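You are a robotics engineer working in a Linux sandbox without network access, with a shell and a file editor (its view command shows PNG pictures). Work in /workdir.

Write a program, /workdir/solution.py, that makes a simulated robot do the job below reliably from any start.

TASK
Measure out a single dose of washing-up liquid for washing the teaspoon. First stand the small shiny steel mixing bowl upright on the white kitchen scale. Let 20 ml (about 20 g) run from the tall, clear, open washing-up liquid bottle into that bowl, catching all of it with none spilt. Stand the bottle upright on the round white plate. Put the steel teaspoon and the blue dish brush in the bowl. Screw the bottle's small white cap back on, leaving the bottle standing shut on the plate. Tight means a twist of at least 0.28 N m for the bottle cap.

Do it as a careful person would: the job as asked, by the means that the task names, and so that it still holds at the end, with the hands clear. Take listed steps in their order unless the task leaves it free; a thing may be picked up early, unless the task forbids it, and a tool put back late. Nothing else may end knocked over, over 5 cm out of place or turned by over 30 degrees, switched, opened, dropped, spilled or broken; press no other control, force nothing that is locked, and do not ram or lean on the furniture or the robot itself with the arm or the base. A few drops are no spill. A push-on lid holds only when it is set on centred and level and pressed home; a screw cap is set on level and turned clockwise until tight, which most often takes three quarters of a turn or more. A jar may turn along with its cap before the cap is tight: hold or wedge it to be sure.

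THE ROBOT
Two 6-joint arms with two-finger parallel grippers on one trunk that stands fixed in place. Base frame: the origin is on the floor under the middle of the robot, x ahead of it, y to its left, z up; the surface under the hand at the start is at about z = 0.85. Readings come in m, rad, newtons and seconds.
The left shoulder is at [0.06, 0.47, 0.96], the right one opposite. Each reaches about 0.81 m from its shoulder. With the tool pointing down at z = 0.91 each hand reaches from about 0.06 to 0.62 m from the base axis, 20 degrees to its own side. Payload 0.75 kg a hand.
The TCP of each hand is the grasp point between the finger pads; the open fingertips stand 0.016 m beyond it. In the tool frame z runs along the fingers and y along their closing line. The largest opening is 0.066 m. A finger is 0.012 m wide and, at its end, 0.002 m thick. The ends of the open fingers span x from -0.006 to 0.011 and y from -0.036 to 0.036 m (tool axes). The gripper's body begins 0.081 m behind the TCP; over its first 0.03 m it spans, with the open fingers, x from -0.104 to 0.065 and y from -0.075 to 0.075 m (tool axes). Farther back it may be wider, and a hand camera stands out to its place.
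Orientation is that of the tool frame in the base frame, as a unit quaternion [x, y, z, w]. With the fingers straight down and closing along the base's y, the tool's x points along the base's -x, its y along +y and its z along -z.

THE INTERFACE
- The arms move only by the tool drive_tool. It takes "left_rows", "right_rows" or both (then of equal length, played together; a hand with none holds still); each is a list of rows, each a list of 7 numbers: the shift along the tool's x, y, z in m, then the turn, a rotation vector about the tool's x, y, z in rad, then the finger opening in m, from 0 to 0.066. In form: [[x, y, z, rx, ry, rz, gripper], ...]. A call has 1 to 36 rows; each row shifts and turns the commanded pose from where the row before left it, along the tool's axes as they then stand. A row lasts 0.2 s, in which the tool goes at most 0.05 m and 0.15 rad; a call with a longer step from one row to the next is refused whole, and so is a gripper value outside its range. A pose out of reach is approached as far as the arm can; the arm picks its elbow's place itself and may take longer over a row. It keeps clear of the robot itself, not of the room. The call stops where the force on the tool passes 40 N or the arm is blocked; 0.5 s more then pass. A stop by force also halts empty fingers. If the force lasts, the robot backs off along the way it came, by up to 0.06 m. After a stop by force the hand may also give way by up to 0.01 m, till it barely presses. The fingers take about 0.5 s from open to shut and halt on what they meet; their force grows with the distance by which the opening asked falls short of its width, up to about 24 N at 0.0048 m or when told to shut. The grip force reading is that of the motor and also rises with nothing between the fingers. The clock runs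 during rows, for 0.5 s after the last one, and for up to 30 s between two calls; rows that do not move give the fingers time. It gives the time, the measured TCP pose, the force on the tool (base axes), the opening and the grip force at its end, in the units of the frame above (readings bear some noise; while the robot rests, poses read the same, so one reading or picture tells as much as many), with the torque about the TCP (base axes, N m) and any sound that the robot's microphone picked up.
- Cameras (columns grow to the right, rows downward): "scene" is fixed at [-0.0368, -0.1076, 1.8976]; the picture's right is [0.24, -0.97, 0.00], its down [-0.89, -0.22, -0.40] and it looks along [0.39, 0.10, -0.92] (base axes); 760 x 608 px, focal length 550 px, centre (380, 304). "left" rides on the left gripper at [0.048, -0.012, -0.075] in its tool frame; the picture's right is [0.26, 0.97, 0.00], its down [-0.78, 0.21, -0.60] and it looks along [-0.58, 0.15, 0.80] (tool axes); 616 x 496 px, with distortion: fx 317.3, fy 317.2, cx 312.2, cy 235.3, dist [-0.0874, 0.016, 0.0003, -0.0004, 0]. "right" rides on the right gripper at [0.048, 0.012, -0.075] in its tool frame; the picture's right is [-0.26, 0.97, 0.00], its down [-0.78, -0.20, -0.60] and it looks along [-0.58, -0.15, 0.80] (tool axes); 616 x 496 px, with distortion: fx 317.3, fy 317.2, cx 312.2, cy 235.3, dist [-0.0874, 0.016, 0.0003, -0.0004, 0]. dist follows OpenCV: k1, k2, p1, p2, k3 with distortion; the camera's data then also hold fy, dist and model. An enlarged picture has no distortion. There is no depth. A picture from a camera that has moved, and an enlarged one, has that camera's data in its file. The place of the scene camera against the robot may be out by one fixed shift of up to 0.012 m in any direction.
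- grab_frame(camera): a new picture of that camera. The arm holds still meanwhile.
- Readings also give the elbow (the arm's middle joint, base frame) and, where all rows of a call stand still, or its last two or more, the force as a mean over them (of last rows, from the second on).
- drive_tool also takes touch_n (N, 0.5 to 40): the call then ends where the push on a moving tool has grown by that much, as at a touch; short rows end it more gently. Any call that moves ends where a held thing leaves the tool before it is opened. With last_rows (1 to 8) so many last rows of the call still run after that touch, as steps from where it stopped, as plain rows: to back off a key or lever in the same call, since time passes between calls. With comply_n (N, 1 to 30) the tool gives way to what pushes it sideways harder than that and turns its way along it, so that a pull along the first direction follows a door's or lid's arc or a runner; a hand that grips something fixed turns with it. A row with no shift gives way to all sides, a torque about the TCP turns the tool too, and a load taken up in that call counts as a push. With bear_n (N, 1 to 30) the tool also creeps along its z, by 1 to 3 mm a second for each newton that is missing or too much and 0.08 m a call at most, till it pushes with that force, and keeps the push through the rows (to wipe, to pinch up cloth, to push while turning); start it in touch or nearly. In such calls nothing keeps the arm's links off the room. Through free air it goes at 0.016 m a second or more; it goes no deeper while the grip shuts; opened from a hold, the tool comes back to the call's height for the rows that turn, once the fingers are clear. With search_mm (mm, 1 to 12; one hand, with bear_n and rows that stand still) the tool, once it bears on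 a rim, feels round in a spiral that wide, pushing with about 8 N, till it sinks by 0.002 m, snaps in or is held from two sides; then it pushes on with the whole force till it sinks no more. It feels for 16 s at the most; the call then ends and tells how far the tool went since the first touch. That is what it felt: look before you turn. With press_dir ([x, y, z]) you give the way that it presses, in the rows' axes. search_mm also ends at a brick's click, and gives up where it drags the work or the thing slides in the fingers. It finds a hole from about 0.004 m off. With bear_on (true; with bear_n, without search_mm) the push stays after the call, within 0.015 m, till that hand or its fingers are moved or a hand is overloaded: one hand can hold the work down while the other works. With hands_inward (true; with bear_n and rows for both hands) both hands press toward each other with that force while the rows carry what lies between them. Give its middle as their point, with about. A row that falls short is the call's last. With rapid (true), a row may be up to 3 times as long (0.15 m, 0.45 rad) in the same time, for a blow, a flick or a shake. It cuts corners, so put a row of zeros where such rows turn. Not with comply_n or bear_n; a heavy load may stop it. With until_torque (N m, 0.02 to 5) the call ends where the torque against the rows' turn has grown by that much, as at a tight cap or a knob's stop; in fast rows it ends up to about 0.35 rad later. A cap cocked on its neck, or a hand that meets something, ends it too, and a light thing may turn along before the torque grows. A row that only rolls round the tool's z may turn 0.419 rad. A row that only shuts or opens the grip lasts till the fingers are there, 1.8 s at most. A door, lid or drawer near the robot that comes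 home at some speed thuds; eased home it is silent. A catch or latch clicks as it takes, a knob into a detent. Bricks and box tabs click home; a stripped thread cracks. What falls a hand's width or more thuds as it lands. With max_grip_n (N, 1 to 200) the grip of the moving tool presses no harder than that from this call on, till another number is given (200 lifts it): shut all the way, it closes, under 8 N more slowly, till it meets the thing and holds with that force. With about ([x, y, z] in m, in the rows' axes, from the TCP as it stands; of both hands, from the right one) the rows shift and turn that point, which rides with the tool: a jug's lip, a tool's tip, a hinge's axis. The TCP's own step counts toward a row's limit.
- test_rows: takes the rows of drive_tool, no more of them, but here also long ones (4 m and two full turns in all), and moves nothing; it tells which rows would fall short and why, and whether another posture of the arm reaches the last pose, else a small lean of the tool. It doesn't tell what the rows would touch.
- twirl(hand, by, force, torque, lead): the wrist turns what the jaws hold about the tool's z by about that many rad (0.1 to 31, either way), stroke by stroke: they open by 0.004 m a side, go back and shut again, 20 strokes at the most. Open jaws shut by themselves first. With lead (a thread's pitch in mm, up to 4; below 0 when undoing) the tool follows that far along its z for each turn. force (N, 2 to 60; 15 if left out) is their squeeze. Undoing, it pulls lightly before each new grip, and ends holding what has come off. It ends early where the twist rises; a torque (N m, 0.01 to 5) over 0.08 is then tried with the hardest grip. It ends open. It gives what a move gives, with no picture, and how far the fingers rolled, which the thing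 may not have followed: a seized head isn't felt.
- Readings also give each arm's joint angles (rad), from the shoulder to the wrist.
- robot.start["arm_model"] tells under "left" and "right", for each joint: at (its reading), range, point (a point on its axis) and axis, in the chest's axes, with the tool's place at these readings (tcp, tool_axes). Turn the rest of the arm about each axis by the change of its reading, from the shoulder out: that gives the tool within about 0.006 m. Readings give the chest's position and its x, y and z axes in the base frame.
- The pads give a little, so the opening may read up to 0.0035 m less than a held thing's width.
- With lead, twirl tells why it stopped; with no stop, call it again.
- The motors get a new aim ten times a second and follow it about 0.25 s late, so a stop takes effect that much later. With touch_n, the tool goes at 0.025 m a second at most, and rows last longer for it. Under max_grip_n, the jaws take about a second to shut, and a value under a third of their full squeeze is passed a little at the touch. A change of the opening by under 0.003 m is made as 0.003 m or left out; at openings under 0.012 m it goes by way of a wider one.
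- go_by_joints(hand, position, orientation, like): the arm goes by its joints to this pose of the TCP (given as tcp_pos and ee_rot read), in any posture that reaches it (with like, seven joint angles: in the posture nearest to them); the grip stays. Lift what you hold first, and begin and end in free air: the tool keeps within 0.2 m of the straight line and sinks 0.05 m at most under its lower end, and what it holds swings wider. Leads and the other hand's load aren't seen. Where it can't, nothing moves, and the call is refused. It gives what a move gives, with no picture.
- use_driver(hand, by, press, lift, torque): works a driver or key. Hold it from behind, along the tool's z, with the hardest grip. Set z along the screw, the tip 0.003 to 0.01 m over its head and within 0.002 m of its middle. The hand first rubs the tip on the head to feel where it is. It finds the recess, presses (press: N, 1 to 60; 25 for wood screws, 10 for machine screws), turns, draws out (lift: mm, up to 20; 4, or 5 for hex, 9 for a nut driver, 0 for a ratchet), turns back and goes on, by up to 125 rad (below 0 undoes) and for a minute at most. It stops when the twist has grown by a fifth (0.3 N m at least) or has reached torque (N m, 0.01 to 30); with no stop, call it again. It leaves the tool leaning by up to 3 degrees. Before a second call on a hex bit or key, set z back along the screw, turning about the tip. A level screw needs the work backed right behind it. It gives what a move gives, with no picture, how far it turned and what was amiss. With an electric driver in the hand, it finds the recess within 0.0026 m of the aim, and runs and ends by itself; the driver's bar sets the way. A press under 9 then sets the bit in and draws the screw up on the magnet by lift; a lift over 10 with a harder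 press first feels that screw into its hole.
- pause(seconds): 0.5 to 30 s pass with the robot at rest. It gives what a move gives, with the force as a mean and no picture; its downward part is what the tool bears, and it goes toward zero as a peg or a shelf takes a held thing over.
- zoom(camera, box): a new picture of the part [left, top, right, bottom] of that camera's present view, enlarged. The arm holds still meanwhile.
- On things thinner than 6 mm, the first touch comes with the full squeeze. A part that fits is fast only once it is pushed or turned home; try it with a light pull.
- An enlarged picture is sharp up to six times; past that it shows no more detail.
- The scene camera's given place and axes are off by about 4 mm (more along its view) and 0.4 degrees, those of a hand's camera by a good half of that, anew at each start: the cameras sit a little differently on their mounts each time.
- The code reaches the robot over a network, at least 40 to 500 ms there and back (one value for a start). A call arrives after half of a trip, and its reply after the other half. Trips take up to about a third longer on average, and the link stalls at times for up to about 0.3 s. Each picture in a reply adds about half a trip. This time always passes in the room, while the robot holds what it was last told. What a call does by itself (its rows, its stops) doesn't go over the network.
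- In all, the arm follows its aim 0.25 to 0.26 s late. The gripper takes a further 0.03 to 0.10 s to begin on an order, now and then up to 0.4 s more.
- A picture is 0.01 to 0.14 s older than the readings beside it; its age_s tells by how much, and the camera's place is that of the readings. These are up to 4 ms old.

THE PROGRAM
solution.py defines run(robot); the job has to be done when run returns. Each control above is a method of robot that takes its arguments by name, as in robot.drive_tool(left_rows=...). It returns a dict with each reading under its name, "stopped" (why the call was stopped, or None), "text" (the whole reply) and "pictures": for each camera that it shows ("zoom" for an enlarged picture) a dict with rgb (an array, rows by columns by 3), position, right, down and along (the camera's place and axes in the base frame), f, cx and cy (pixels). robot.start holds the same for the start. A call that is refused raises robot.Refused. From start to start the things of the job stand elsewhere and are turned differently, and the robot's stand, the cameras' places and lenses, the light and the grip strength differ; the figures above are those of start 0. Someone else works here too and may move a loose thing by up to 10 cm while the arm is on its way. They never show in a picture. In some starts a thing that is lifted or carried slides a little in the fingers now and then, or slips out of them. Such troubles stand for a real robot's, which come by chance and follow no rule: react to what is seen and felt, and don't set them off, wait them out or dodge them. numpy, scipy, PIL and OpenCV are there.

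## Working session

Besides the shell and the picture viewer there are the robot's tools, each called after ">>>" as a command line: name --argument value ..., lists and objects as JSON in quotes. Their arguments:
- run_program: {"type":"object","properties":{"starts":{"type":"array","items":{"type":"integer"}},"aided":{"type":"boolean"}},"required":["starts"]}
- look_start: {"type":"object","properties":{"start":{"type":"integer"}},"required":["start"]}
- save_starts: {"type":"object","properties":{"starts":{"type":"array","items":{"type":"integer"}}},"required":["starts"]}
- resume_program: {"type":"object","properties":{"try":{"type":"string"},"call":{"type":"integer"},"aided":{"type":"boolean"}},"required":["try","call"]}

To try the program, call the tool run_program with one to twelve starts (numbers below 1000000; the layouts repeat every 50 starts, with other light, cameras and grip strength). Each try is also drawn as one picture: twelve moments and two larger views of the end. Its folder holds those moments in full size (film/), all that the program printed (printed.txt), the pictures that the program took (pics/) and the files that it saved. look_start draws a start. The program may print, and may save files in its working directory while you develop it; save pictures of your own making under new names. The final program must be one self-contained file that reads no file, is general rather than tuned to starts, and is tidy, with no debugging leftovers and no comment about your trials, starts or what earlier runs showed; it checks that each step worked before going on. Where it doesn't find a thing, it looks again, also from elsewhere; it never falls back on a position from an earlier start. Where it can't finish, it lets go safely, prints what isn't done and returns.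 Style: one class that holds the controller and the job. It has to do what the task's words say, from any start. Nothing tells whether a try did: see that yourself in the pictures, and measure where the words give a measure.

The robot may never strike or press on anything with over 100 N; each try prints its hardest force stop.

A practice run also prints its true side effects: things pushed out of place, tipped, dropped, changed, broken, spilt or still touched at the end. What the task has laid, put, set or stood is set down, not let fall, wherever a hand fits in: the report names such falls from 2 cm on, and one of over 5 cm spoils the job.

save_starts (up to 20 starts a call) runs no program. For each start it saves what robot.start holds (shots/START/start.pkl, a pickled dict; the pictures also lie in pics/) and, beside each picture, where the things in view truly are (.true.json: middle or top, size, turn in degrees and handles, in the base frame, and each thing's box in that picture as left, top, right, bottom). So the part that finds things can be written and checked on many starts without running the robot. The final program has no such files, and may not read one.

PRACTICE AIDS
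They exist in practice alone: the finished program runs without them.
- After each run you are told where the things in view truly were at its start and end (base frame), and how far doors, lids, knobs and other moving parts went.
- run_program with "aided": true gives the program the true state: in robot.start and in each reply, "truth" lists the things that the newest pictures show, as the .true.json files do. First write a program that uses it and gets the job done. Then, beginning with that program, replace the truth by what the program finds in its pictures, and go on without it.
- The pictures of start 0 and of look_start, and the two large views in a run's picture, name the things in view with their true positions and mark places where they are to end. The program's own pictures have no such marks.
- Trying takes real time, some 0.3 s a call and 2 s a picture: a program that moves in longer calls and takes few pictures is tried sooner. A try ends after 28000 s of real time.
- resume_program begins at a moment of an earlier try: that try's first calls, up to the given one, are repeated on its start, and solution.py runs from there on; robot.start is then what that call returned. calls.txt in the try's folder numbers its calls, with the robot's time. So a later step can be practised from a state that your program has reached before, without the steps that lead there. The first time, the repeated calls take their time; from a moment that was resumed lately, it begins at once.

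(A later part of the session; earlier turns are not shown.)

>>> run_program --starts '[6,14,21,24,22,23,26,27,29,30,31,33]' --aided true

```text
start 6: the program ran to its end; ended at 726 s after 425 calls; force stops 0; side effects: none; picture: runs/024_start6/film.png
truly, at the start (base frame, m): steel mixing bowl middle [0.51, 0.33, 0.9], turned -90.0 degrees; kitchen scale pan top [0.568, 0.12, 0.868], turned -90.0 degrees; washing-up liquid bottle middle [0.43, -0.027, 0.997], turned -25.0 degrees; side plate middle [0.382, -0.205, 0.86], turned 164.0 degrees; teaspoon middle [0.347, 0.07, 0.857], turned -164.0 degrees; dish brush middle [0.359, 0.415, 0.87], turned -93.0 degrees; wire brush middle [0.595, 0.469, 0.87], turned -86.0 degrees; faceted glass middle [0.62, -0.56, 0.895], turned -90.0 degrees
truly, at the end (base frame, m): steel mixing bowl middle [0.55, 0.12, 0.918], turned -115.0 degrees; washing-up liquid bottle middle [0.37, -0.206, 1.003], turned 117.0 degrees; side plate middle [0.363, -0.209, 0.86], turned 169.0 degrees; teaspoon middle [0.567, 0.114, 0.898], turned 165.0 degrees; dish brush middle [0.6, 0.107, 0.953], turned 156.0 degrees
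truly, parts that move: kitchen scale tare button slides from 0 (shut) to 2 (open) mm: -0 at the start, -0 to -0 on the way, -0 at the end; left hot plate heat dial turns from 210 (shut) to 0 (open) degrees: 210 at the start, 210 to 210 on the way, 210 at the end; timer dial turns from 0 (shut) to 355 (open) degrees: 0 at the start, 0 to 0 on the way, 0 at the end; spray bottle trigger turns from 0 (shut) to 20 (open) degrees: -0 at the start, -0 to -0 on the way, -0 at the end; right hot plate heat dial turns from 210 (shut) to 0 (open) degrees: 210 at the start, 210 to 210 on the way, 210 at the end; kettle switch turns from 0 (shut) to 14 (open) degrees: 0 at the start, 0 to 0 on the way, 0 at the end
g 289 173 shut_bottle@310:the right arm has no way to do it shut_bottle@314:the right arm has no way to do it

start 14: the program ran to its end; ended at 699 s after 428 calls; force stops 1, the hardest at 40 N; side effects: none; picture: runs/024_start14/film.png
truly, at the start (base frame, m): steel mixing bowl middle [0.51, 0.33, 0.9], turned -90.0 degrees; kitchen scale pan top [0.568, 0.12, 0.868], turned -90.0 degrees; washing-up liquid bottle middle [0.567, -0.056, 0.997], turned -42.0 degrees; side plate middle [0.421, -0.311, 0.86], turned 1.0 degrees; teaspoon middle [0.363, 0.017, 0.857], turned 74.0 degrees; dish brush middle [0.349, 0.399, 0.87], turned 99.0 degrees; wire brush middle [0.595, 0.469, 0.87], turned -86.0 degrees; faceted glass middle [0.62, -0.56, 0.895], turned -90.0 degrees
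truly, at the end (base frame, m): steel mixing bowl middle [0.571, 0.121, 0.918], turned -89.0 degrees; kitchen scale pan top [0.568, 0.12, 0.868], turned -90.0 degrees; washing-up liquid bottle middle [0.421, -0.312, 1.003], turned 115.0 degrees; side plate middle [0.422, -0.309, 0.86], turned -8.0 degrees; teaspoon middle [0.572, 0.1, 0.899], turned 120.0 degrees; dish brush middle [0.604, 0.083, 0.954], turned 134.0 degrees; bottle cap middle [0.421, -0.312, 1.152], turned 174.0 degrees
truly, parts that move: kitchen scale tare button slides from 0 (shut) to 2 (open) mm: -0 at the start, -0 to -0 on the way, -0 at the end; left hot plate heat dial turns from 210 (shut) to 0 (open) degrees: 210 at the start, 210 to 210 on the way, 210 at the end; right hot plate heat dial turns from 210 (shut) to 0 (open) degrees: 210 at the start, 210 to 210 on the way, 210 at the end; timer dial turns from 0 (shut) to 355 (open) degrees: 0 at the start, 0 to 0 on the way, 0 at the end
g 289 173 stop@344 spiral

start 21: the program ran to its end; ended at 670 s after 441 calls; force stops 1, the hardest at 40 N; side effects: none; picture: runs/024_start21/film.png
truly, at the start (base frame, m): steel mixing bowl middle [0.51, 0.28, 0.9], turned -90.0 degrees; kitchen scale pan top [0.568, 0.07, 0.868], turned -90.0 degrees; washing-up liquid bottle middle [0.457, -0.086, 0.997], turned 128.0 degrees; side plate middle [0.372, -0.278, 0.86], turned -99.0 degrees; teaspoon middle [0.35, -0.014, 0.857], turned 59.0 degrees; dish brush middle [0.331, 0.202, 0.87], turned -94.0 degrees; wire brush middle [0.595, 0.419, 0.87], turned -86.0 degrees; faceted glass middle [0.62, -0.61, 0.895], turned -90.0 degrees
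truly, at the end (base frame, m): steel mixing bowl middle [0.57, 0.079, 0.918], turned -84.0 degrees; kitchen scale pan top [0.568, 0.07, 0.868], turned -90.0 degrees; washing-up liquid bottle middle [0.367, -0.285, 1.003], turned 113.0 degrees; side plate middle [0.37, -0.279, 0.86], turned -105.0 degrees; teaspoon middle [0.582, 0.063, 0.899], turned 113.0 degrees; dish brush middle [0.619, 0.058, 0.952], turned 168.0 degrees; bottle cap middle [0.367, -0.285, 1.152], turned 158.0 degrees
truly, parts that move: kitchen scale tare button slides from 0 (shut) to 2 (open) mm: -0 at the start, -0 to -0 on the way, -0 at the end; left hot plate heat dial turns from 210 (shut) to 0 (open) degrees: 210 at the start, 210 to 210 on the way, 210 at the end; right hot plate heat dial turns from 210 (shut) to 0 (open) degrees: 210 at the start, 210 to 210 on the way, 210 at the end; timer dial turns from 0 (shut) to 355 (open) degrees: 0 at the start, 0 to 0 on the way, 0 at the end
g 288 173 search:bowl/scene stop@263 stop@264 put_spoon_in@264:the left arm was stopped in row 4 (left hand): the

start 24: the program ran to its end; ended at 610 s after 409 calls; force stops 0; side effects: none; picture: runs/024_start24/film.png
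truly, at the start (base frame, m): steel mixing bowl middle [0.51, 0.28, 0.9], turned -90.0 degrees; kitchen scale pan top [0.568, 0.07, 0.868], turned -90.0 degrees; washing-up liquid bottle middle [0.593, -0.101, 0.997], turned 143.0 degrees; side plate middle [0.394, -0.283, 0.86], turned -18.0 degrees; teaspoon middle [0.341, -0.024, 0.857], turned -154.0 degrees; dish brush middle [0.331, 0.161, 0.87], turned -94.0 degrees; wire brush middle [0.595, 0.419, 0.87], turned -86.0 degrees; faceted glass middle [0.62, -0.61, 0.895], turned -90.0 degrees
truly, at the end (base frame, m): steel mixing bowl middle [0.561, 0.063, 0.918], turned -94.0 degrees; kitchen scale pan top [0.568, 0.07, 0.868], turned -90.0 degrees; washing-up liquid bottle middle [0.388, -0.287, 1.003], turned -65.0 degrees; side plate middle [0.392, -0.283, 0.86], turned -20.0 degrees; teaspoon middle [0.58, 0.065, 0.898], turned -174.0 degrees; dish brush middle [0.603, 0.023, 0.955], turned 155.0 degrees; bottle cap middle [0.388, -0.287, 1.152], turned 166.0 degrees
truly, parts that move: kitchen scale tare button slides from 0 (shut) to 2 (open) mm: -0 at the start, -0 to -0 on the way, -0 at the end; right hot plate heat dial turns from 210 (shut) to 0 (open) degrees: 210 at the start, 210 to 210 on the way, 210 at the end; left hot plate heat dial turns from 210 (shut) to 0 (open) degrees: 210 at the start, 210 to 210 on the way, 210 at the end; timer dial turns from 0 (shut) to 355 (open) degrees: 0 at the start, 0 to 0 on the way, 0 at the end
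g 287 173

start 22: the program ran to its end; ended at 617 s after 414 calls; force stops 0; side effects: none; picture: runs/024_start22/film.png
truly, at the start (base frame, m): steel mixing bowl middle [0.56, 0.33, 0.9], turned -90.0 degrees; kitchen scale pan top [0.618, 0.12, 0.868], turned -90.0 degrees; washing-up liquid bottle middle [0.464, -0.058, 0.997], turned -126.0 degrees; side plate middle [0.423, -0.278, 0.86], turned 91.0 degrees; teaspoon middle [0.372, 0.031, 0.857], turned 79.0 degrees; dish brush middle [0.388, 0.337, 0.87], turned 79.0 degrees
truly, at the end (base frame, m): steel mixing bowl middle [0.621, 0.123, 0.918], turned -86.0 degrees; kitchen scale pan top [0.618, 0.12, 0.868], turned -90.0 degrees; washing-up liquid bottle middle [0.417, -0.286, 1.003], turned 111.0 degrees; side plate middle [0.417, -0.282, 0.86], turned 78.0 degrees; teaspoon middle [0.637, 0.108, 0.899], turned 106.0 degrees; dish brush middle [0.672, 0.13, 0.952], turned -179.0 degrees; bottle cap middle [0.417, -0.286, 1.152], turned 175.0 degrees
truly, parts that move: kitchen scale tare button slides from 0 (shut) to 2 (open) mm: -0 at the start, -0 to -0 on the way, -0 at the end; left hot plate heat dial turns from 210 (shut) to 0 (open) degrees: 210 at the start, 210 to 210 on the way, 210 at the end; right hot plate heat dial turns from 210 (shut) to 0 (open) degrees: 210 at the start, 210 to 210 on the way, 210 at the end; timer dial turns from 0 (shut) to 355 (open) degrees: 0 at the start, 0 to 0 on the way, 0 at the end
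g 287 173

start 23: the program ran to its end; ended at 706 s after 382 calls; force stops 0; side effects: none; picture: runs/024_start23/film.png
truly, at the start (base frame, m): steel mixing bowl middle [0.51, 0.38, 0.9], turned -90.0 degrees; kitchen scale pan top [0.568, 0.17, 0.868], turned -90.0 degrees; washing-up liquid bottle middle [0.529, -0.047, 0.997], turned -98.0 degrees; side plate middle [0.395, -0.211, 0.86], turned -92.0 degrees; teaspoon middle [0.341, -0.016, 0.857], turned 2.0 degrees; dish brush middle [0.35, 0.33, 0.87], turned -90.0 degrees; wire brush middle [0.595, 0.519, 0.87], turned -86.0 degrees; faceted glass middle [0.62, -0.51, 0.895], turned -90.0 degrees
truly, at the end (base frame, m): steel mixing bowl middle [0.571, 0.179, 0.918], turned -85.0 degrees; washing-up liquid bottle middle [0.381, -0.225, 1.003], turned 120.0 degrees; side plate middle [0.384, -0.222, 0.86], turned -96.0 degrees; teaspoon middle [0.559, 0.182, 0.899], turned -7.0 degrees; dish brush middle [0.612, 0.211, 0.952], turned -140.0 degrees; bottle cap middle [0.381, -0.225, 1.152], turned 170.0 degrees
truly, parts that move: kitchen scale tare button slides from 0 (shut) to 2 (open) mm: -0 at the start, -0 to -0 on the way, -0 at the end; spray bottle trigger turns from 0 (shut) to 20 (open) degrees: -0 at the start, -0 to -0 on the way, -0 at the end; left hot plate heat dial turns from 210 (shut) to 0 (open) degrees: 210 at the start, 210 to 210 on the way, 210 at the end; right hot plate heat dial turns from 210 (shut) to 0 (open) degrees: 210 at the start, 210 to 210 on the way, 210 at the end; kettle switch turns from 0 (shut) to 14 (open) degrees: 0 at the start, 0 to 0 on the way, 0 at the end; timer dial turns from 0 (shut) to 355 (open) degrees: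 0 at the start, 0 to 0 on the way, 0 at the end
g 287 173

start 26: the program ran to its end; ended at 644 s after 424 calls; force stops 0; side effects: none; picture: runs/024_start26/film.png
truly, at the start (base frame, m): steel mixing bowl middle [0.56, 0.33, 0.9], turned -90.0 degrees; kitchen scale pan top [0.618, 0.12, 0.868], turned -90.0 degrees; washing-up liquid bottle middle [0.596, -0.08, 0.997], turned 104.0 degrees; side plate middle [0.42, -0.326, 0.86], turned 177.0 degrees; teaspoon middle [0.367, 0.013, 0.857], turned 104.0 degrees; dish brush middle [0.402, 0.31, 0.87], turned -89.0 degrees
truly, at the end (base frame, m): steel mixing bowl middle [0.624, 0.124, 0.918], turned -85.0 degrees; washing-up liquid bottle middle [0.423, -0.331, 1.003], turned -61.0 degrees; side plate middle [0.418, -0.325, 0.86], turned 172.0 degrees; teaspoon middle [0.639, 0.109, 0.899], turned 107.0 degrees; dish brush middle [0.677, 0.125, 0.953], turned -172.0 degrees; bottle cap middle [0.423, -0.331, 1.152], turned 149.0 degrees
truly, parts that move: kitchen scale tare button slides from 0 (shut) to 2 (open) mm: -0 at the start, -0 to -0 on the way, -0 at the end; left hot plate heat dial turns from 210 (shut) to 0 (open) degrees: 210 at the start, 210 to 210 on the way, 210 at the end; right hot plate heat dial turns from 210 (shut) to 0 (open) degrees: 210 at the start, 210 to 210 on the way, 210 at the end; timer dial turns from 0 (shut) to 355 (open) degrees: 0 at the start, 0 to 0 on the way, 0 at the end
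g 286 173

start 27: the program ran to its end; ended at 624 s after 406 calls; force stops 0; side effects: none; picture: runs/024_start27/film.png
truly, at the start (base frame, m): steel mixing bowl middle [0.56, 0.33, 0.9], turned -90.0 degrees; kitchen scale pan top [0.618, 0.12, 0.868], turned -90.0 degrees; washing-up liquid bottle middle [0.603, -0.029, 0.997], turned -178.0 degrees; side plate middle [0.526, -0.325, 0.86], turned -88.0 degrees; teaspoon middle [0.383, -0.075, 0.857], turned -73.0 degrees; dish brush middle [0.368, 0.285, 0.87], turned -90.0 degrees
truly, at the end (base frame, m): steel mixing bowl middle [0.622, 0.126, 0.918], turned -87.0 degrees; washing-up liquid bottle middle [0.523, -0.327, 1.003], turned 120.0 degrees; side plate middle [0.523, -0.326, 0.86], turned -69.0 degrees; teaspoon middle [0.624, 0.141, 0.9], turned -60.0 degrees; dish brush middle [0.672, 0.104, 0.953], turned 165.0 degrees; bottle cap middle [0.523, -0.327, 1.152], turned 171.0 degrees
truly, parts that move: kitchen scale tare button slides from 0 (shut) to 2 (open) mm: -0 at the start, -0 to -0 on the way, -0 at the end; left hot plate heat dial turns from 210 (shut) to 0 (open) degrees: 210 at the start, 210 to 210 on the way, 210 at the end; right hot plate heat dial turns from 210 (shut) to 0 (open) degrees: 210 at the start, 210 to 210 on the way, 210 at the end; timer dial turns from 0 (shut) to 355 (open) degrees: 0 at the start, 0 to 0 on the way, 0 at the end
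g 287 173 search:plate/scene

start 29: the program ran to its end; ended at 610 s after 404 calls; force stops 0; side effects: none; picture: runs/024_start29/film.png
truly, at the start (base frame, m): steel mixing bowl middle [0.51, 0.28, 0.9], turned -90.0 degrees; kitchen scale pan top [0.568, 0.07, 0.868], turned -90.0 degrees; washing-up liquid bottle middle [0.403, -0.125, 0.997], turned -11.0 degrees; side plate middle [0.386, -0.283, 0.86], turned -173.0 degrees; teaspoon middle [0.356, -0.044, 0.857], turned 177.0 degrees; dish brush middle [0.34, 0.232, 0.87], turned 78.0 degrees; wire brush middle [0.595, 0.419, 0.87], turned -86.0 degrees; faceted glass middle [0.62, -0.61, 0.895], turned -90.0 degrees
truly, at the end (base frame, m): steel mixing bowl middle [0.568, 0.063, 0.918], turned -93.0 degrees; kitchen scale pan top [0.568, 0.07, 0.868], turned -90.0 degrees; washing-up liquid bottle middle [0.389, -0.364, 1.003], turned 107.0 degrees; side plate middle [0.391, -0.364, 0.86], turned -175.0 degrees; teaspoon middle [0.585, 0.057, 0.899], turned 162.0 degrees; dish brush middle [0.598, 0.022, 0.953], turned 116.0 degrees; bottle cap middle [0.389, -0.364, 1.152], turned 164.0 degrees
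truly, parts that move: kitchen scale tare button slides from 0 (shut) to 2 (open) mm: -0 at the start, -0 to -0 on the way, -0 at the end; left hot plate heat dial turns from 210 (shut) to 0 (open) degrees: 210 at the start, 210 to 210 on the way, 210 at the end; right hot plate heat dial turns from 210 (shut) to 0 (open) degrees: 210 at the start, 210 to 210 on the way, 210 at the end; timer dial turns from 0 (shut) to 355 (open) degrees: 0 at the start, 0 to 0 on the way, 0 at the end
g 288 173 search:plate/scene

start 30: the program ran to its end; ended at 630 s after 417 calls; force stops 0; side effects: none; picture: runs/024_start30/film.png
truly, at the start (base frame, m): steel mixing bowl middle [0.51, 0.38, 0.9], turned -90.0 degrees; kitchen scale pan top [0.568, 0.17, 0.868], turned -90.0 degrees; washing-up liquid bottle middle [0.562, 0.009, 0.997], turned -107.0 degrees; side plate middle [0.392, -0.187, 0.86], turned -175.0 degrees; teaspoon middle [0.425, 0.022, 0.857], turned -158.0 degrees; dish brush middle [0.356, 0.364, 0.87], turned 85.0 degrees; wire brush middle [0.595, 0.519, 0.87], turned -86.0 degrees; faceted glass middle [0.62, -0.51, 0.895], turned -90.0 degrees
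truly, at the end (base frame, m): steel mixing bowl middle [0.572, 0.178, 0.918], turned -83.0 degrees; washing-up liquid bottle middle [0.376, -0.188, 1.003], turned -72.0 degrees; side plate middle [0.386, -0.192, 0.86], turned 177.0 degrees; teaspoon middle [0.575, 0.169, 0.901], turned -175.0 degrees; dish brush middle [0.598, 0.133, 0.952], turned 117.0 degrees
truly, parts that move: kitchen scale tare button slides from 0 (shut) to 2 (open) mm: -0 at the start, -0 to -0 on the way, -0 at the end; left hot plate heat dial turns from 210 (shut) to 0 (open) degrees: 210 at the start, 210 to 210 on the way, 210 at the end; right hot plate heat dial turns from 210 (shut) to 0 (open) degrees: 210 at the start, 210 to 210 on the way, 210 at the end; timer dial turns from 0 (shut) to 355 (open) degrees: 0 at the start, 0 to 0 on the way, 0 at the end
g 286 173

start 31: the program ran to its end; ended at 689 s after 427 calls; force stops 0; side effects: none; picture: runs/024_start31/film.png
truly, at the start (base frame, m): steel mixing bowl middle [0.51, 0.33, 0.9], turned -90.0 degrees; kitchen scale pan top [0.568, 0.12, 0.868], turned -90.0 degrees; washing-up liquid bottle middle [0.608, -0.044, 0.997], turned 37.0 degrees; side plate middle [0.399, -0.171, 0.86], turned 16.0 degrees; teaspoon middle [0.345, 0.079, 0.857], turned 153.0 degrees; dish brush middle [0.368, 0.37, 0.87], turned -90.0 degrees; wire brush middle [0.595, 0.469, 0.87], turned -86.0 degrees; faceted glass middle [0.62, -0.56, 0.895], turned -90.0 degrees
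truly, at the end (base frame, m): steel mixing bowl middle [0.572, 0.121, 0.918], turned -88.0 degrees; kitchen scale pan top [0.568, 0.12, 0.868], turned -90.0 degrees; washing-up liquid bottle middle [0.412, -0.23, 1.003], turned 118.0 degrees; side plate middle [0.413, -0.231, 0.86], turned 13.0 degrees; teaspoon middle [0.591, 0.117, 0.899], turned -173.0 degrees; dish brush middle [0.603, 0.078, 0.952], turned 115.0 degrees
truly, parts that move: kitchen scale tare button slides from 0 (shut) to 2 (open) mm: -0 at the start, -0 to -0 on the way, -0 at the end; spray bottle trigger turns from 0 (shut) to 20 (open) degrees: -0 at the start, -0 to -0 on the way, -0 at the end; left hot plate heat dial turns from 210 (shut) to 0 (open) degrees: 210 at the start, 210 to 210 on the way, 210 at the end; right hot plate heat dial turns from 210 (shut) to 0 (open) degrees: 210 at the start, 210 to 210 on the way, 210 at the end; kettle switch turns from 0 (shut) to 14 (open) degrees: 0 at the start, 0 to 0 on the way, 0 at the end; timer dial turns from 0 (shut) to 355 (open) degrees: 0 at the start, 0 to 0 on the way, 0 at the end
g 287 173 search:plate/scene stop@275 put_brush_in@275:the left arm was stopped in row 6 (left hand): the stop@367 spiral

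start 33: the program ran to its end; ended at 698 s after 363 calls; force stops 0; side effects: none; picture: runs/024_start33/film.png
truly, at the start (base frame, m): steel mixing bowl middle [0.46, 0.33, 0.9], turned -90.0 degrees; kitchen scale pan top [0.518, 0.12, 0.868], turned -90.0 degrees; washing-up liquid bottle middle [0.411, -0.032, 0.997], turned 107.0 degrees; side plate middle [0.343, -0.266, 0.86], turned -110.0 degrees; teaspoon middle [0.285, -0.021, 0.857], turned 54.0 degrees; dish brush middle [0.3, 0.28, 0.87], turned -90.0 degrees; wire brush middle [0.545, 0.469, 0.87], turned -86.0 degrees; faceted glass middle [0.57, -0.56, 0.895], turned -90.0 degrees; faceted glass middle [0.58, -0.68, 0.895], turned -90.0 degrees
truly, at the end (base frame, m): steel mixing bowl middle [0.516, 0.117, 0.918], turned -90.0 degrees; kitchen scale pan top [0.518, 0.12, 0.868], turned -90.0 degrees; washing-up liquid bottle middle [0.334, -0.255, 1.003], turned 104.0 degrees; side plate middle [0.343, -0.266, 0.86], turned -110.0 degrees; teaspoon middle [0.523, 0.1, 0.898], turned 111.0 degrees; dish brush middle [0.558, 0.147, 0.952], turned -141.0 degrees; bottle cap middle [0.334, -0.255, 1.152], turned 174.0 degrees
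truly, parts that move: kitchen scale tare button slides from 0 (shut) to 2 (open) mm: -0 at the start, -0 to -0 on the way, -0 at the end; left hot plate heat dial turns from 210 (shut) to 0 (open) degrees: 210 at the start, 210 to 210 on the way, 210 at the end; spray bottle trigger turns from 0 (shut) to 20 (open) degrees: -0 at the start, -0 to -0 on the way, -0 at the end; right hot plate heat dial turns from 210 (shut) to 0 (open) degrees: 210 at the start, 210 to 210 on the way, 210 at the end; kettle switch turns from 0 (shut) to 14 (open) degrees: 0 at the start, 0 to 0 on the way, 0 at the end; timer dial turns from 0 (shut) to 355 (open) degrees: 0 at the start, 0 to 0 on the way, 0 at the end
g 289 173 stop@314 spiral
```

```bash
cd /workdir; for k in 6 21 31; do echo "== $k"; grep -n "STEP\|MISHAP\|Error\|stopped: \|in [a-z_]*$" runs/024_start$k/log.txt | cut -c1-260 | tail -32; done; for k in 6 14 21 24 22 23 26 27 29 30 31 33; do echo -n "$k: "; grep "WEIGH" runs/024_start$k/log.txt | awk '{printf "%s ",$5}' | tail -c 90; echo -n " T "; grep ROLL runs/024_start$k/log.txt | tail -3 | awk '{printf "%s ",$9}'; echo; done
```

```text
== 6
47:[61 91.8 r204] ==== STEP stand_bowl
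71:[82 153.6 r240] ==== STEP prepare
119:[128 228.6 r301] ==== STEP dose
196:[229 415.3 r1394] ==== STEP stand_bottle
221:[251 449.8 r1491] ==== STEP put_spoon_in
250:[280 505.9 r1591] ==== STEP put_brush_in
276:[306 555.6 r1678] ==== STEP shut_bottle
283:[310 555.6 r1687] MISHAP shut_bottle Traceback (most recent call last):
284:  File "solution.py", line 1722, in logged
287:  File "solution.py", line 1600, in shut_bottle
290:  File "solution.py", line 1518, in face_bottle
293:  File "solution.py", line 1343, in turn_bottle
296:  File "solution.py", line 1085, in approach_open
299:  File "solution.py", line 1069, in approach
302:  File "solution.py", line 1681, in choose
305:  File "solution.py", line 333, in choose
306:    raise RuntimeError(f"the {hand} arm has no way to do it")
307:RuntimeError: the right arm has no way to do it
309:[310 555.6 r1687] ==== STEP shut_bottle
316:[314 555.6 r1695] MISHAP shut_bottle Traceback (most recent call last):
317:  File "solution.py", line 1722, in logged
320:  File "solution.py", line 1600, in shut_bottle
323:  File "solution.py", line 1518, in face_bottle
326:  File "solution.py", line 1343, in turn_bottle
329:  File "solution.py", line 1085, in approach_open
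332:  File "solution.py", line 1069, in approach
335:  File "solution.py", line 1681, in choose
338:  File "solution.py", line 333, in choose
339:    raise RuntimeError(f"the {hand} arm has no way to do it")
340:RuntimeError: the right arm has no way to do it
342:[314 555.6 r1695] ==== STEP shut_bottle
448:[424 723.5 r2073] ==== STEP return_plate
== 21
1:[0 0.0 r0] ==== STEP survey
41:[55 79.0 r165] ==== STEP stand_bowl
75:[86 136.6 r224] ==== STEP prepare
113:[122 191.2 r278] ==== STEP dose
187:[218 342.5 r1126] ==== STEP stand_bottle
212:[240 373.2 r1201] ==== STEP put_spoon_in
235:[263 399.4 r1245]    call drive_tool {} stopped: stopped in row 1 (left hand): the force on the tool passed its limit at 40 N (the readings are from  | stops so far: 1, the hardest at 40 N
237:[264 401.3 r1248]    call drive_tool {} stopped: stopped in row 4 (left hand): the held thing left the tool; the commanded pose is now the measured o | stops so far: 1, the hardest at 40 N
239:[264 401.3 r1248] MISHAP put_spoon_in Traceback (most recent call last):
240:  File "solution.py", line 1722, in logged
243:  File "solution.py", line 1506, in put_spoon_in
246:  File "solution.py", line 1491, in put_in_bowl
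249:  File "solution.py", line 1103, in lift
252:  File "solution.py", line 490, in move
255:  File "solution.py", line 486, in follow
256:    raise RuntimeError(f"the {hand} arm was {stopped}")
257:RuntimeError: the left arm was stopped in row 4 (left hand): the held thing left the tool; the commanded pose is now the measured one
263:[269 413.3 r1269] ==== STEP put_spoon_in
296:[305 476.4 r1407] ==== STEP put_brush_in
322:[331 520.1 r1498] ==== STEP shut_bottle
419:[429 640.5 r1788] ==== STEP return_plate
== 31
1:[0 0.0 r0] ==== STEP survey
43:[58 92.8 r166] ==== STEP stand_bowl
68:[80 143.8 r201] ==== STEP prepare
117:[127 213.9 r271] ==== STEP dose
178:[213 344.8 r1186] ==== STEP stand_bottle
201:[233 374.4 r1251] ==== STEP put_spoon_in
230:[262 424.6 r1363] ==== STEP put_brush_in
243:[275 442.3 r1404]    call drive_tool {} stopped: stopped in row 6 (left hand): the held thing left the tool; the commanded pose is now the measured o | 
245:[275 442.3 r1404] MISHAP put_brush_in Traceback (most recent call last):
246:  File "solution.py", line 1722, in logged
249:  File "solution.py", line 1509, in put_brush_in
252:  File "solution.py", line 1491, in put_in_bowl
255:  File "solution.py", line 1103, in lift
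258:  File "solution.py", line 490, in move
261:  File "solution.py", line 486, in follow
262:    raise RuntimeError(f"the {hand} arm was {stopped}")
263:RuntimeError: the left arm was stopped in row 6 (left hand): the held thing left the tool; the commanded pose is now the measured one
269:[280 453.5 r1423] ==== STEP put_brush_in
301:[315 521.0 r1560] ==== STEP shut_bottle
350:[367 591.0 r1720]    call drive_tool {'bear_n': 8, 'search_mm': 6} stopped: stopped in row 1 (right hand): it sank and bears again, or is held from two sides; the commanded pos | the right tool went since the first touch: [0.0019, 0.0022, -0.0155]
399:[416 659.2 r1871] ==== STEP return_plate
6: 3 173 173 173 173 173 173 173 173 173 173 173 173 177 182 185 187 189 192 195 195 219 289  T 0.42 0.50 0.59 
14: 3 173 173 173 173 173 173 173 173 173 173 173 173 175 179 181 184 190 192 193 193 217 289  T 0.41 0.43 0.59 
21: 3 173 173 173 173 173 173 173 173 173 173 173 173 176 181 183 185 190 194 194 194 218 288  T 0.48 0.57 0.66 
24: 3 173 173 173 173 173 173 173 173 173 173 173 173 174 176 179 182 186 190 193 193 217 287  T 0.40 0.52 0.57 
22: 3 173 173 173 173 173 173 173 173 173 173 174 177 179 181 186 190 191 192 193 193 217 287  T 0.39 0.34 0.40 
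23: 173 173 173 173 173 173 173 173 173 173 173 173 173 176 181 183 185 188 193 193 216 287  T 0.41 0.58 0.61 
26: 3 173 173 173 173 173 173 173 173 173 173 173 173 174 176 180 184 188 191 193 193 217 286  T 0.52 0.58 0.63 
27: 3 173 173 173 173 173 173 173 173 173 173 173 173 174 176 181 184 187 190 193 193 217 287  T 0.49 0.52 0.54 
29: 173 173 173 173 173 173 173 173 173 173 173 173 173 177 181 183 185 190 195 195 219 288  T 0.49 0.55 0.56 
30: 3 173 173 173 173 173 173 173 173 173 173 173 173 173 177 183 185 187 191 193 193 217 286  T 0.47 0.56 0.61 
31: 3 173 173 173 173 173 173 173 173 173 173 173 173 175 180 182 184 188 193 193 217 217 287  T 0.45 0.50 0.61 
33: 3 173 173 173 173 173 173 173 173 173 173 174 177 179 183 189 192 192 192 195 195 218 289  T 0.36 0.45 0.55 
```

View /workdir/runs/024_start6/film.png

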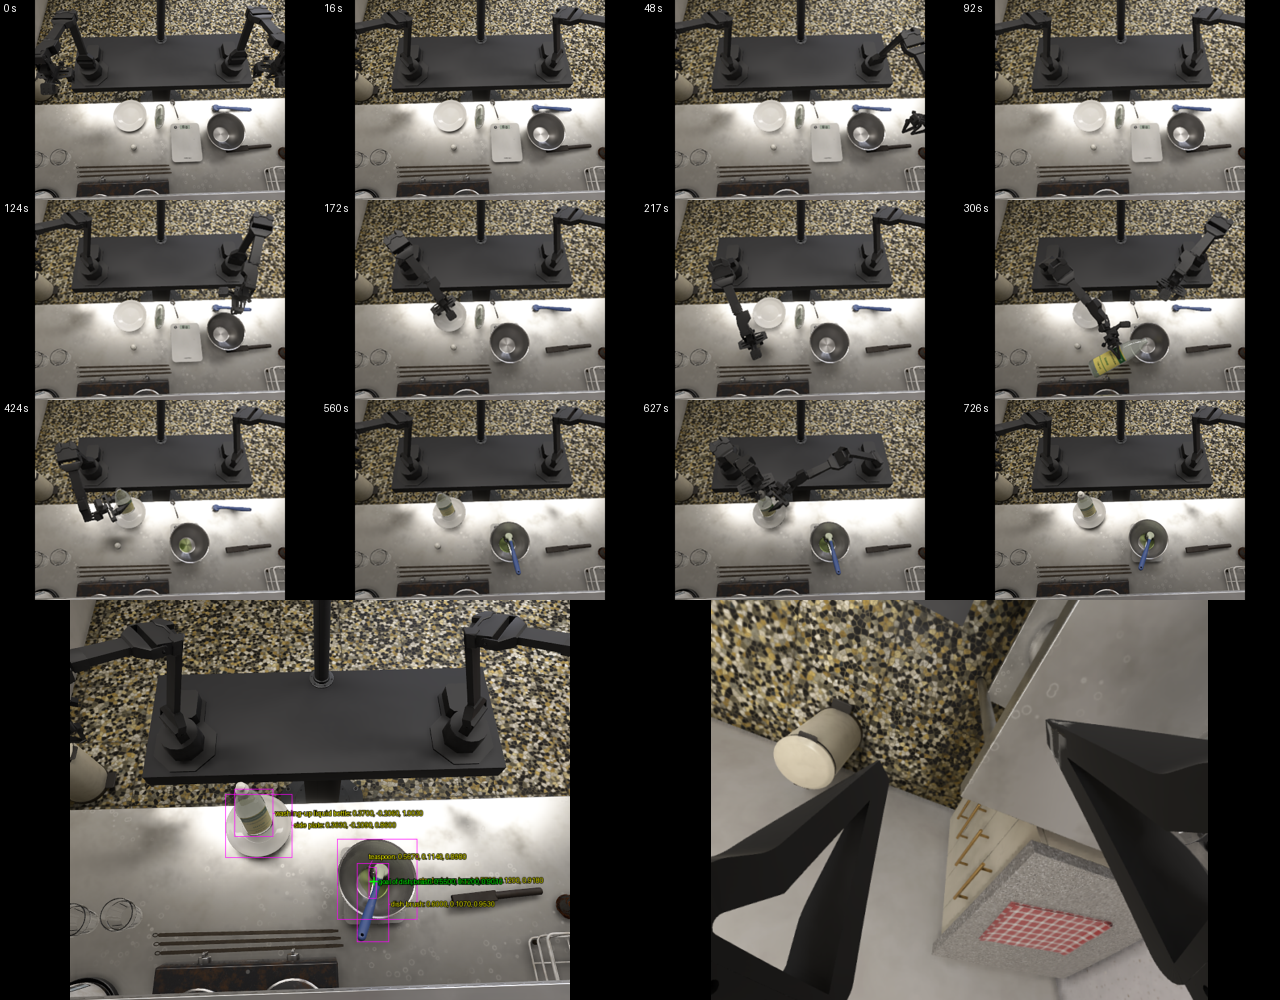

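```bash
cd /workdir && sed -n '208,220p;276,282p;309,315p;342,362p' runs/024_start6/log.txt | cut -c1-200; echo; grep "ROLL\|REGRIP" runs/024_start22/log.txt | cut -c1-120
```

```text
[240 432.0 r1450]   drive 1 r p [ 0.3608 -0.2046  1.0185] err [-0.4 -0.3 -3.4] [-1.3 -0.4 -0. ] q [ 0.21  0.37  1.9   1.41  1.72 -2.29] F [4.8, 1.3, 3.8] T [0.23, 0.16, 0.11] gap 0.0403 33
[241 433.0 r1453]   drive 1 r p [ 0.3614 -0.2043  1.0149] err [ 0.1  0.  -4.1] [-1.2 -0.4 -0.1] q [ 0.21  0.38  1.9   1.41  1.72 -2.3 ] F [3.5, -0.4, 3.6] T [0.3, 0.19, 0.17] gap 0.0403 32
[242 434.1 r1457]   drive 1 r p [ 0.3611 -0.2046  1.0126] err [-0.1 -0.2 -3.3] [-1.3 -0.4 -0. ] q [ 0.21  0.39  1.9   1.41  1.72 -2.3 ] F [1.7, 0.5, 3.4] T [0.26, 0.17, 0.12] gap 0.0403 34
[243 435.1 r1460]   drive 1 r p [ 0.3612 -0.2047  1.0095] err [ 0.  -0.3 -3.5] [-1.3 -0.6 -0. ] q [ 0.21  0.39  1.9   1.4   1.71 -2.31] F [4.6, 0.1, 3.9] T [0.3, 0.17, 0.17] gap 0.0403 33
[244 436.2 r1463]   drive 1 r p [ 0.3613 -0.2047  1.0068] err [ 0.1 -0.3 -3.3] [-1.2 -0.5 -0.1] q [ 0.21  0.4   1.91  1.4   1.71 -2.32] F [4.8, 0.0, 5.2] T [0.07, 0.1, 0.19] gap 0.0403 33
[245 437.2 r1466]   drive 1 r p [ 0.3614 -0.2047  1.0067] err [ 0.2 -0.3 -0.4] [-1.3 -0.3 -0.1] q [ 0.21  0.4   1.91  1.4   1.71 -2.32] F [3.0, -0.7, 8.7] T [-0.24, 0.08, 0.01] gap 0.0403 33
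[246 438.3 r1469]   drive 1 r p [ 0.3618 -0.2048  1.0066] err [ 0.6 -0.4  2.5] [-1.1 -0.3 -0.2] q [ 0.21  0.4   1.91  1.41  1.71 -2.32] F [0.7, -0.6, 10.6] T [-0.45, 0.1, -0.16] gap 0.0403 33
[247 439.8 r1473]   fingers 0.1063 r p [ 0.3613 -0.2049  1.0008]  q [ 0.21  0.41  1.91  1.4   1.71 -2.34] F [-0.9, -1.8, 4.5] T [0.04, 0.1, 0.2] gap 0.0660 0
[248 442.2 r1476]   drive 8 r p [ 0.3925 -0.2823  0.9999] err [-4.5 -0.3 -1.1] [-0.8  0.7  0.8] q [ 0.02  0.47  1.8   1.26  1.87 -2.31] F [-15.8, 1.3, 1.6] T [-0.14, -0.16, -0.34] gap 0.0660 0
[249 449.8 r1486]   drive 17 r p [ 0.1924 -0.6294  1.1577] err [-7.6  0.6 -2.3] [ 0.7  0.5 -0.9] q [-0.88 -0.44  1.67  0.    1.93 -0.01] F [-1.4, -0.5, -7.8] T [-0.04, -0.12, 0.04] gap 0.0660 0
[250 449.8 r1488] LOCATE plate scene fit 0.85 OK [ 0.3627 -0.2075  0.85   -0.    ] moved 0.0 off [-0.3  2.5]  v250_scene.pkl 2.0s
[251 449.8 r1491] LOCATE bottle scene fit 0.44 ok [ 0.3696 -0.2066  0.856   2.335 ] moved 7.2 off [4.6 7.4] 18.8 v251_scene.pkl 2.4s
[251 449.8 r1491] SAVED stand_bottle at call 251
[306 555.6 r1678] ==== STEP shut_bottle
[307 555.6 r1680] LOCATE plate scene fit 0.85 OK [ 0.3627 -0.2075  0.85   -0.    ] moved 0.0 off [-0.3  2.5]  v307_scene.pkl 1.9s
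[308 555.6 r1682] LOCATE bottle scene fit 0.50 OK [ 0.3639 -0.2111  0.856   2.0423] moved 7.3 off [-1.1  2.9] 2.0 v308_scene.pkl 2.1s
[309 555.6 r1684] LOCATE plate scene fit 0.85 OK [ 0.3627 -0.2075  0.85   -0.    ] moved 0.0 off [-0.3  2.5]  v309_scene.pkl 2.0s
[309 555.6 r1684]   choose cost 0.00 best 0.00 7 q [ 0.38  0.71  0.94 -0.    1.49  0.  ] room 0.013 0.0s
[310 555.6 r1687] LOCATE bottle scene fit 0.45 ok [ 0.3708 -0.2075  0.856   2.5005] moved 7.8 off [5.8 6.5] 28.3 v310_scene.pkl 2.3s
[310 555.6 r1687]   choose NONE of 24 0.0s
[310 555.6 r1687] ==== STEP shut_bottle
[311 555.6 r1688] LOCATE plate scene fit 0.85 OK [ 0.3627 -0.2075  0.85   -0.    ] moved 0.0 off [-0.3  2.5]  v311_scene.pkl 1.9s
[312 555.6 r1690] LOCATE bottle scene fit 0.45 ok [ 0.3701 -0.2078  0.856   2.5005] moved 0.8 off [5.1 6.2] 28.3 v312_scene.pkl 1.9s
[313 555.6 r1693] LOCATE plate scene fit 0.85 OK [ 0.3627 -0.2075  0.85   -0.    ] moved 0.0 off [-0.3  2.5]  v313_scene.pkl 2.5s
[313 555.6 r1693]   choose cost 0.00 best 0.00 7 q [ 0.38  0.71  0.94 -0.    1.49  0.  ] room 0.013 0.0s
[314 555.6 r1695] LOCATE bottle scene fit 0.45 ok [ 0.3701 -0.2078  0.856   2.5005] moved 0.0 off [5.1 6.2] 28.3 v314_scene.pkl 2.2s
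[314 555.6 r1695]   choose NONE of 24 0.0s
[314 555.6 r1695] ==== STEP shut_bottle
[315 555.6 r1698] LOCATE plate scene fit 0.85 OK [ 0.3627 -0.2075  0.85   -0.    ] moved 0.0 off [-0.3  2.5]  v315_scene.pkl 2.5s
[316 555.6 r1700] LOCATE bottle scene fit 0.44 ok [ 0.3711 -0.2073  0.856   2.5005] moved 1.1 off [6.1 6.7] 28.3 v316_scene.pkl 2.0s
[317 555.6 r1702] LOCATE plate scene fit 0.85 OK [ 0.3627 -0.2075  0.85   -0.    ] moved 0.0 off [-0.3  2.5]  v317_scene.pkl 2.3s
[317 555.6 r1702]   choose cost 0.00 best 0.00 7 q [ 0.38  0.71  0.94 -0.    1.49  0.  ] room 0.013 0.0s
[318 555.6 r1704] LOCATE bottle scene fit 0.45 ok [ 0.3699 -0.2066  0.856   2.3755] moved 1.4 off [4.9 7.4] 21.1 v318_scene.pkl 1.8s
[318 555.6 r1704]   choose cost 0.00 best 0.00 16 q [ 1.36  0.71  1.45  0.88 -0.81 -0.69] room 0.006 0.0s
[320 573.6 r1719]   drive 44 l p [ 0.3176 -0.145   0.9816] err [9.  2.7 0.6] [ 0.4 -0.8  0.8] q [ 1.34  0.72  1.44  0.87 -0.81 -0.7 ] F [0.9, -1.4, 4.6] T [0.22, 0.2, -0.22] gap 0.0658 0
[321 573.6 r1720] LOCATE bottle scene fit 0.45 ok [ 0.3703 -0.2078  0.856   2.4814] moved 1.3 off [5.3 6.2] 27.2 v321_scene.pkl 1.6s
[322 577.7 r1727]   drive 13 l p [ 0.3674 -0.2117  0.9851] err [-2.9 -4.   4.1] [-0.6 -0.2 -0.4] q [ 1.28  0.98  0.91  1.04 -0.6  -0.95] F [-7.9, 23.1, 4.3] T [-0.14, -0.2, 0.24] gap 0.0658 0
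[323 578.7 r1729]   drive 1 l p [ 0.3692 -0.2108  0.9821] err [-1.5 -2.2  0.8] [-0.  -0.3 -0.3] q [ 1.27  0.98  0.92  1.04 -0.6  -0.96] F [6.3, -17.1, -3.7] T [0.15, 0.05, -0.27] gap 0.0658 0
[324 579.8 r1730]   drive 1 l p [ 0.3711 -0.2088  0.9785] err [ 0.2 -0.5 -2.5] [ 0.9 -0.4 -0. ] q [ 1.27  0.98  0.93  1.04 -0.6  -0.97] F [6.6, -19.5, -5.7] T [0.04, -0.04, -0.11] gap 0.0658 0
[325 580.8 r1732]   drive 1 l p [ 0.3717 -0.2075  0.9757] err [ 1.4  1.  -4.1] [0.9 0.1 0.4] q [ 1.27  0.98  0.93  1.06 -0.6  -0.97] F [6.7, -20.7, -5.0] T [0.19, 0.08, -0.32] gap 0.0658 0
[326 581.9 r1735]   drive 1 l p [ 0.3712 -0.2072  0.9757] err [ 0.6  0.9 -4.2] [ 0.8 -0.2  0.3] q [ 1.27  0.98  0.93  1.05 -0.6  -0.97] F [4.9, -13.7, -3.3] T [0.19, 0.28, -0.24] gap 0.0658 0
[327 582.9 r1737]   drive 1 l p [ 0.3701 -0.208   0.9748] err [-0.8  0.2 -6.3] [ 0.9 -0.2 -0.1] q [ 1.27  0.98  0.94  1.04 -0.6  -0.96] F [4.3, -15.3, -5.9] T [-0.15, -0.04, 0.29] gap 0.0658 0
[328 584.0 r1740]   drive 1 l p [ 0.3699 -0.2084  0.9751] err [ 0.2  0.  -5.5] [ 0.7  0.1 -0.2] q [ 1.27  0.98  0.94  1.04 -0.6  -0.95] F [0.1, -1.8, -5.2] T [0.0, 0.04, 0.01] gap 0.0658 0
[329 585.0 r1742]   drive 1 l p [ 0.3698 -0.2083  0.9761] err [ 0.1  0.1 -4. ] [ 0.4  0.1 -0.2] q [ 1.27  0.98  0.94  1.03 -0.6  -0.95] F [3.4, -12.7, -5.1] T [0.02, 0.09, 0.06] gap 0.0658 0
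[330 586.2 r1743]   drive 1 l p [ 0.3707 -0.2079  0.978 ] err [ 1.   0.9 -2.4] [-0.1  0.2  0.2] q [ 1.27  0.98  0.93  1.03 -0.6  -0.94] F [0.1, 0.9, -5.3] T [0.17, 0.13, -0.33] gap 0.0658 0
[331 587.6 r1746]   fingers 0 l p [ 0.3705 -0.2078  0.9792]  q [ 1.27  0.98  0.93  1.03 -0.6  -0.93] F [6.2, -15.0, 1.1] T [0.0, 0.13, 0.02] gap 0.0457 33
[332 588.7 r1749]   drive 1 l p [ 0.3694 -0.2077  0.9789] err [-1.1  0.1  3.7] [-0.3 -0.5 -0.3] q [ 1.27  0.97  0.95  0.99 -0.61 -0.9 ] F [2.9, -13.4, 4.1] T [0.23, 0.24, -0.22] gap 0.0457 33
[333 588.7 r1751] LOCATE bottle scene fit 0.30 LOW [ 0.361  -0.2066  0.856   2.1387] moved 9.4 off [-10.   -0.6] 6.5 v333_scene.pkl 2.0s

[352 521.6 r1792] REGRIP
[365 534.1 r1823] ROLL 0.20 q6 -2.67 Tz 0.03 left -0.02 p [ 0.3716 -0.2566  1.1507] gap 0.0319
[366 535.6 r1827] ROLL 0.20 q6 -2.46 Tz 0.11 left -0.03 p [ 0.3714 -0.2563  1.1507] gap 0.0319
[367 536.8 r1830] ROLL 0.20 q6 -2.27 Tz 0.03 left 0.01 p [ 0.3713 -0.2561  1.1505] gap 0.0319
[368 538.0 r1832] ROLL 0.20 q6 -2.07 Tz 0.04 left -0.02 p [ 0.3712 -0.256   1.1503] gap 0.0320
[369 539.3 r1836] ROLL 0.20 q6 -1.86 Tz 0.08 left -0.02 p [ 0.3712 -0.2558  1.15  ] gap 0.0320
[370 540.5 r1840] ROLL 0.20 q6 -1.67 Tz 0.09 left -0.01 p [ 0.3712 -0.2558  1.1499] gap 0.0320
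[371 541.7 r1843] ROLL 0.20 q6 -1.46 Tz 0.11 left 0.03 p [ 0.3712 -0.2559  1.1498] gap 0.0320
[372 543.0 r1847] ROLL 0.20 q6 -1.27 Tz 0.08 left 0.00 p [ 0.3714 -0.2559  1.1499] gap 0.0320
[373 544.2 r1850] ROLL 0.20 q6 -1.06 Tz 0.08 left 0.03 p [ 0.3715 -0.2561  1.1498] gap 0.0320
[374 545.4 r1854] ROLL 0.20 q6 -0.86 Tz 0.06 left 0.01 p [ 0.3713 -0.2564  1.1496] gap 0.0320
[375 546.7 r1857] ROLL 0.20 q6 -0.66 Tz 0.08 left 0.00 p [ 0.3714 -0.2568  1.1495] gap 0.0320
[376 547.9 r1860] ROLL 0.20 q6 -0.46 Tz 0.10 left 0.00 p [ 0.371  -0.2572  1.1493] gap 0.0320
[377 549.1 r1862] ROLL 0.20 q6 -0.26 Tz 0.10 left -0.08 p [ 0.3711 -0.2573  1.1491] gap 0.0320
[378 550.4 r1866] ROLL 0.20 q6 -0.06 Tz 0.09 left -0.02 p [ 0.3712 -0.2574  1.1487] gap 0.0319
[379 551.6 r1870] ROLL 0.20 q6 0.13 Tz 0.06 left -0.09 p [ 0.3713 -0.2575  1.1484] gap 0.0319
[380 552.8 r1873] ROLL 0.20 q6 0.34 Tz 0.04 left -0.07 p [ 0.3713 -0.2574  1.1483] gap 0.0319
[381 554.1 r1877] ROLL 0.20 q6 0.53 Tz 0.05 left -0.07 p [ 0.3713 -0.2574  1.1482] gap 0.0319
[382 555.3 r1881] ROLL 0.20 q6 0.73 Tz 0.03 left -0.08 p [ 0.3714 -0.2572  1.1479] gap 0.0319
[383 556.5 r1884] ROLL 0.20 q6 0.94 Tz 0.07 left -0.11 p [ 0.3715 -0.2572  1.1478] gap 0.0319
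[384 557.8 r1888] ROLL 0.20 q6 1.13 Tz 0.06 left -0.08 p [ 0.3715 -0.2571  1.1477] gap 0.0319
[385 559.0 r1891] ROLL 0.20 q6 1.34 Tz 0.08 left -0.07 p [ 0.3716 -0.2571  1.1476] gap 0.0320
[386 560.2 r1893] ROLL 0.20 q6 1.53 Tz 0.30 left -0.29 p [ 0.3717 -0.2571  1.1474] gap 0.0320
[387 561.1 r1895] ROLL 0.07 q6 1.59 Tz 0.36 left -0.33 p [ 0.3718 -0.2571  1.1474] gap 0.0320
[388 561.9 r1897] ROLL 0.07 q6 1.66 Tz 0.47 left -0.40 p [ 0.3718 -0.2572  1.1473] gap 0.0320
[389 562.8 r1899] ROLL 0.07 q6 1.72 Tz 0.43 left -0.39 p [ 0.3718 -0.2572  1.1473] gap 0.0320
[390 563.6 r1900] ROLL 0.07 q6 1.79 Tz 0.39 left -0.37 p [ 0.3714 -0.2569  1.1473] gap 0.0321
[391 564.4 r1902] ROLL 0.07 q6 1.87 Tz 0.34 left -0.35 p [ 0.3713 -0.2567  1.1473] gap 0.0320
[392 565.2 r1905] ROLL 0.07 q6 1.94 Tz 0.40 left -0.31 p [ 0.371  -0.2569  1.1473] gap 0.0318
```

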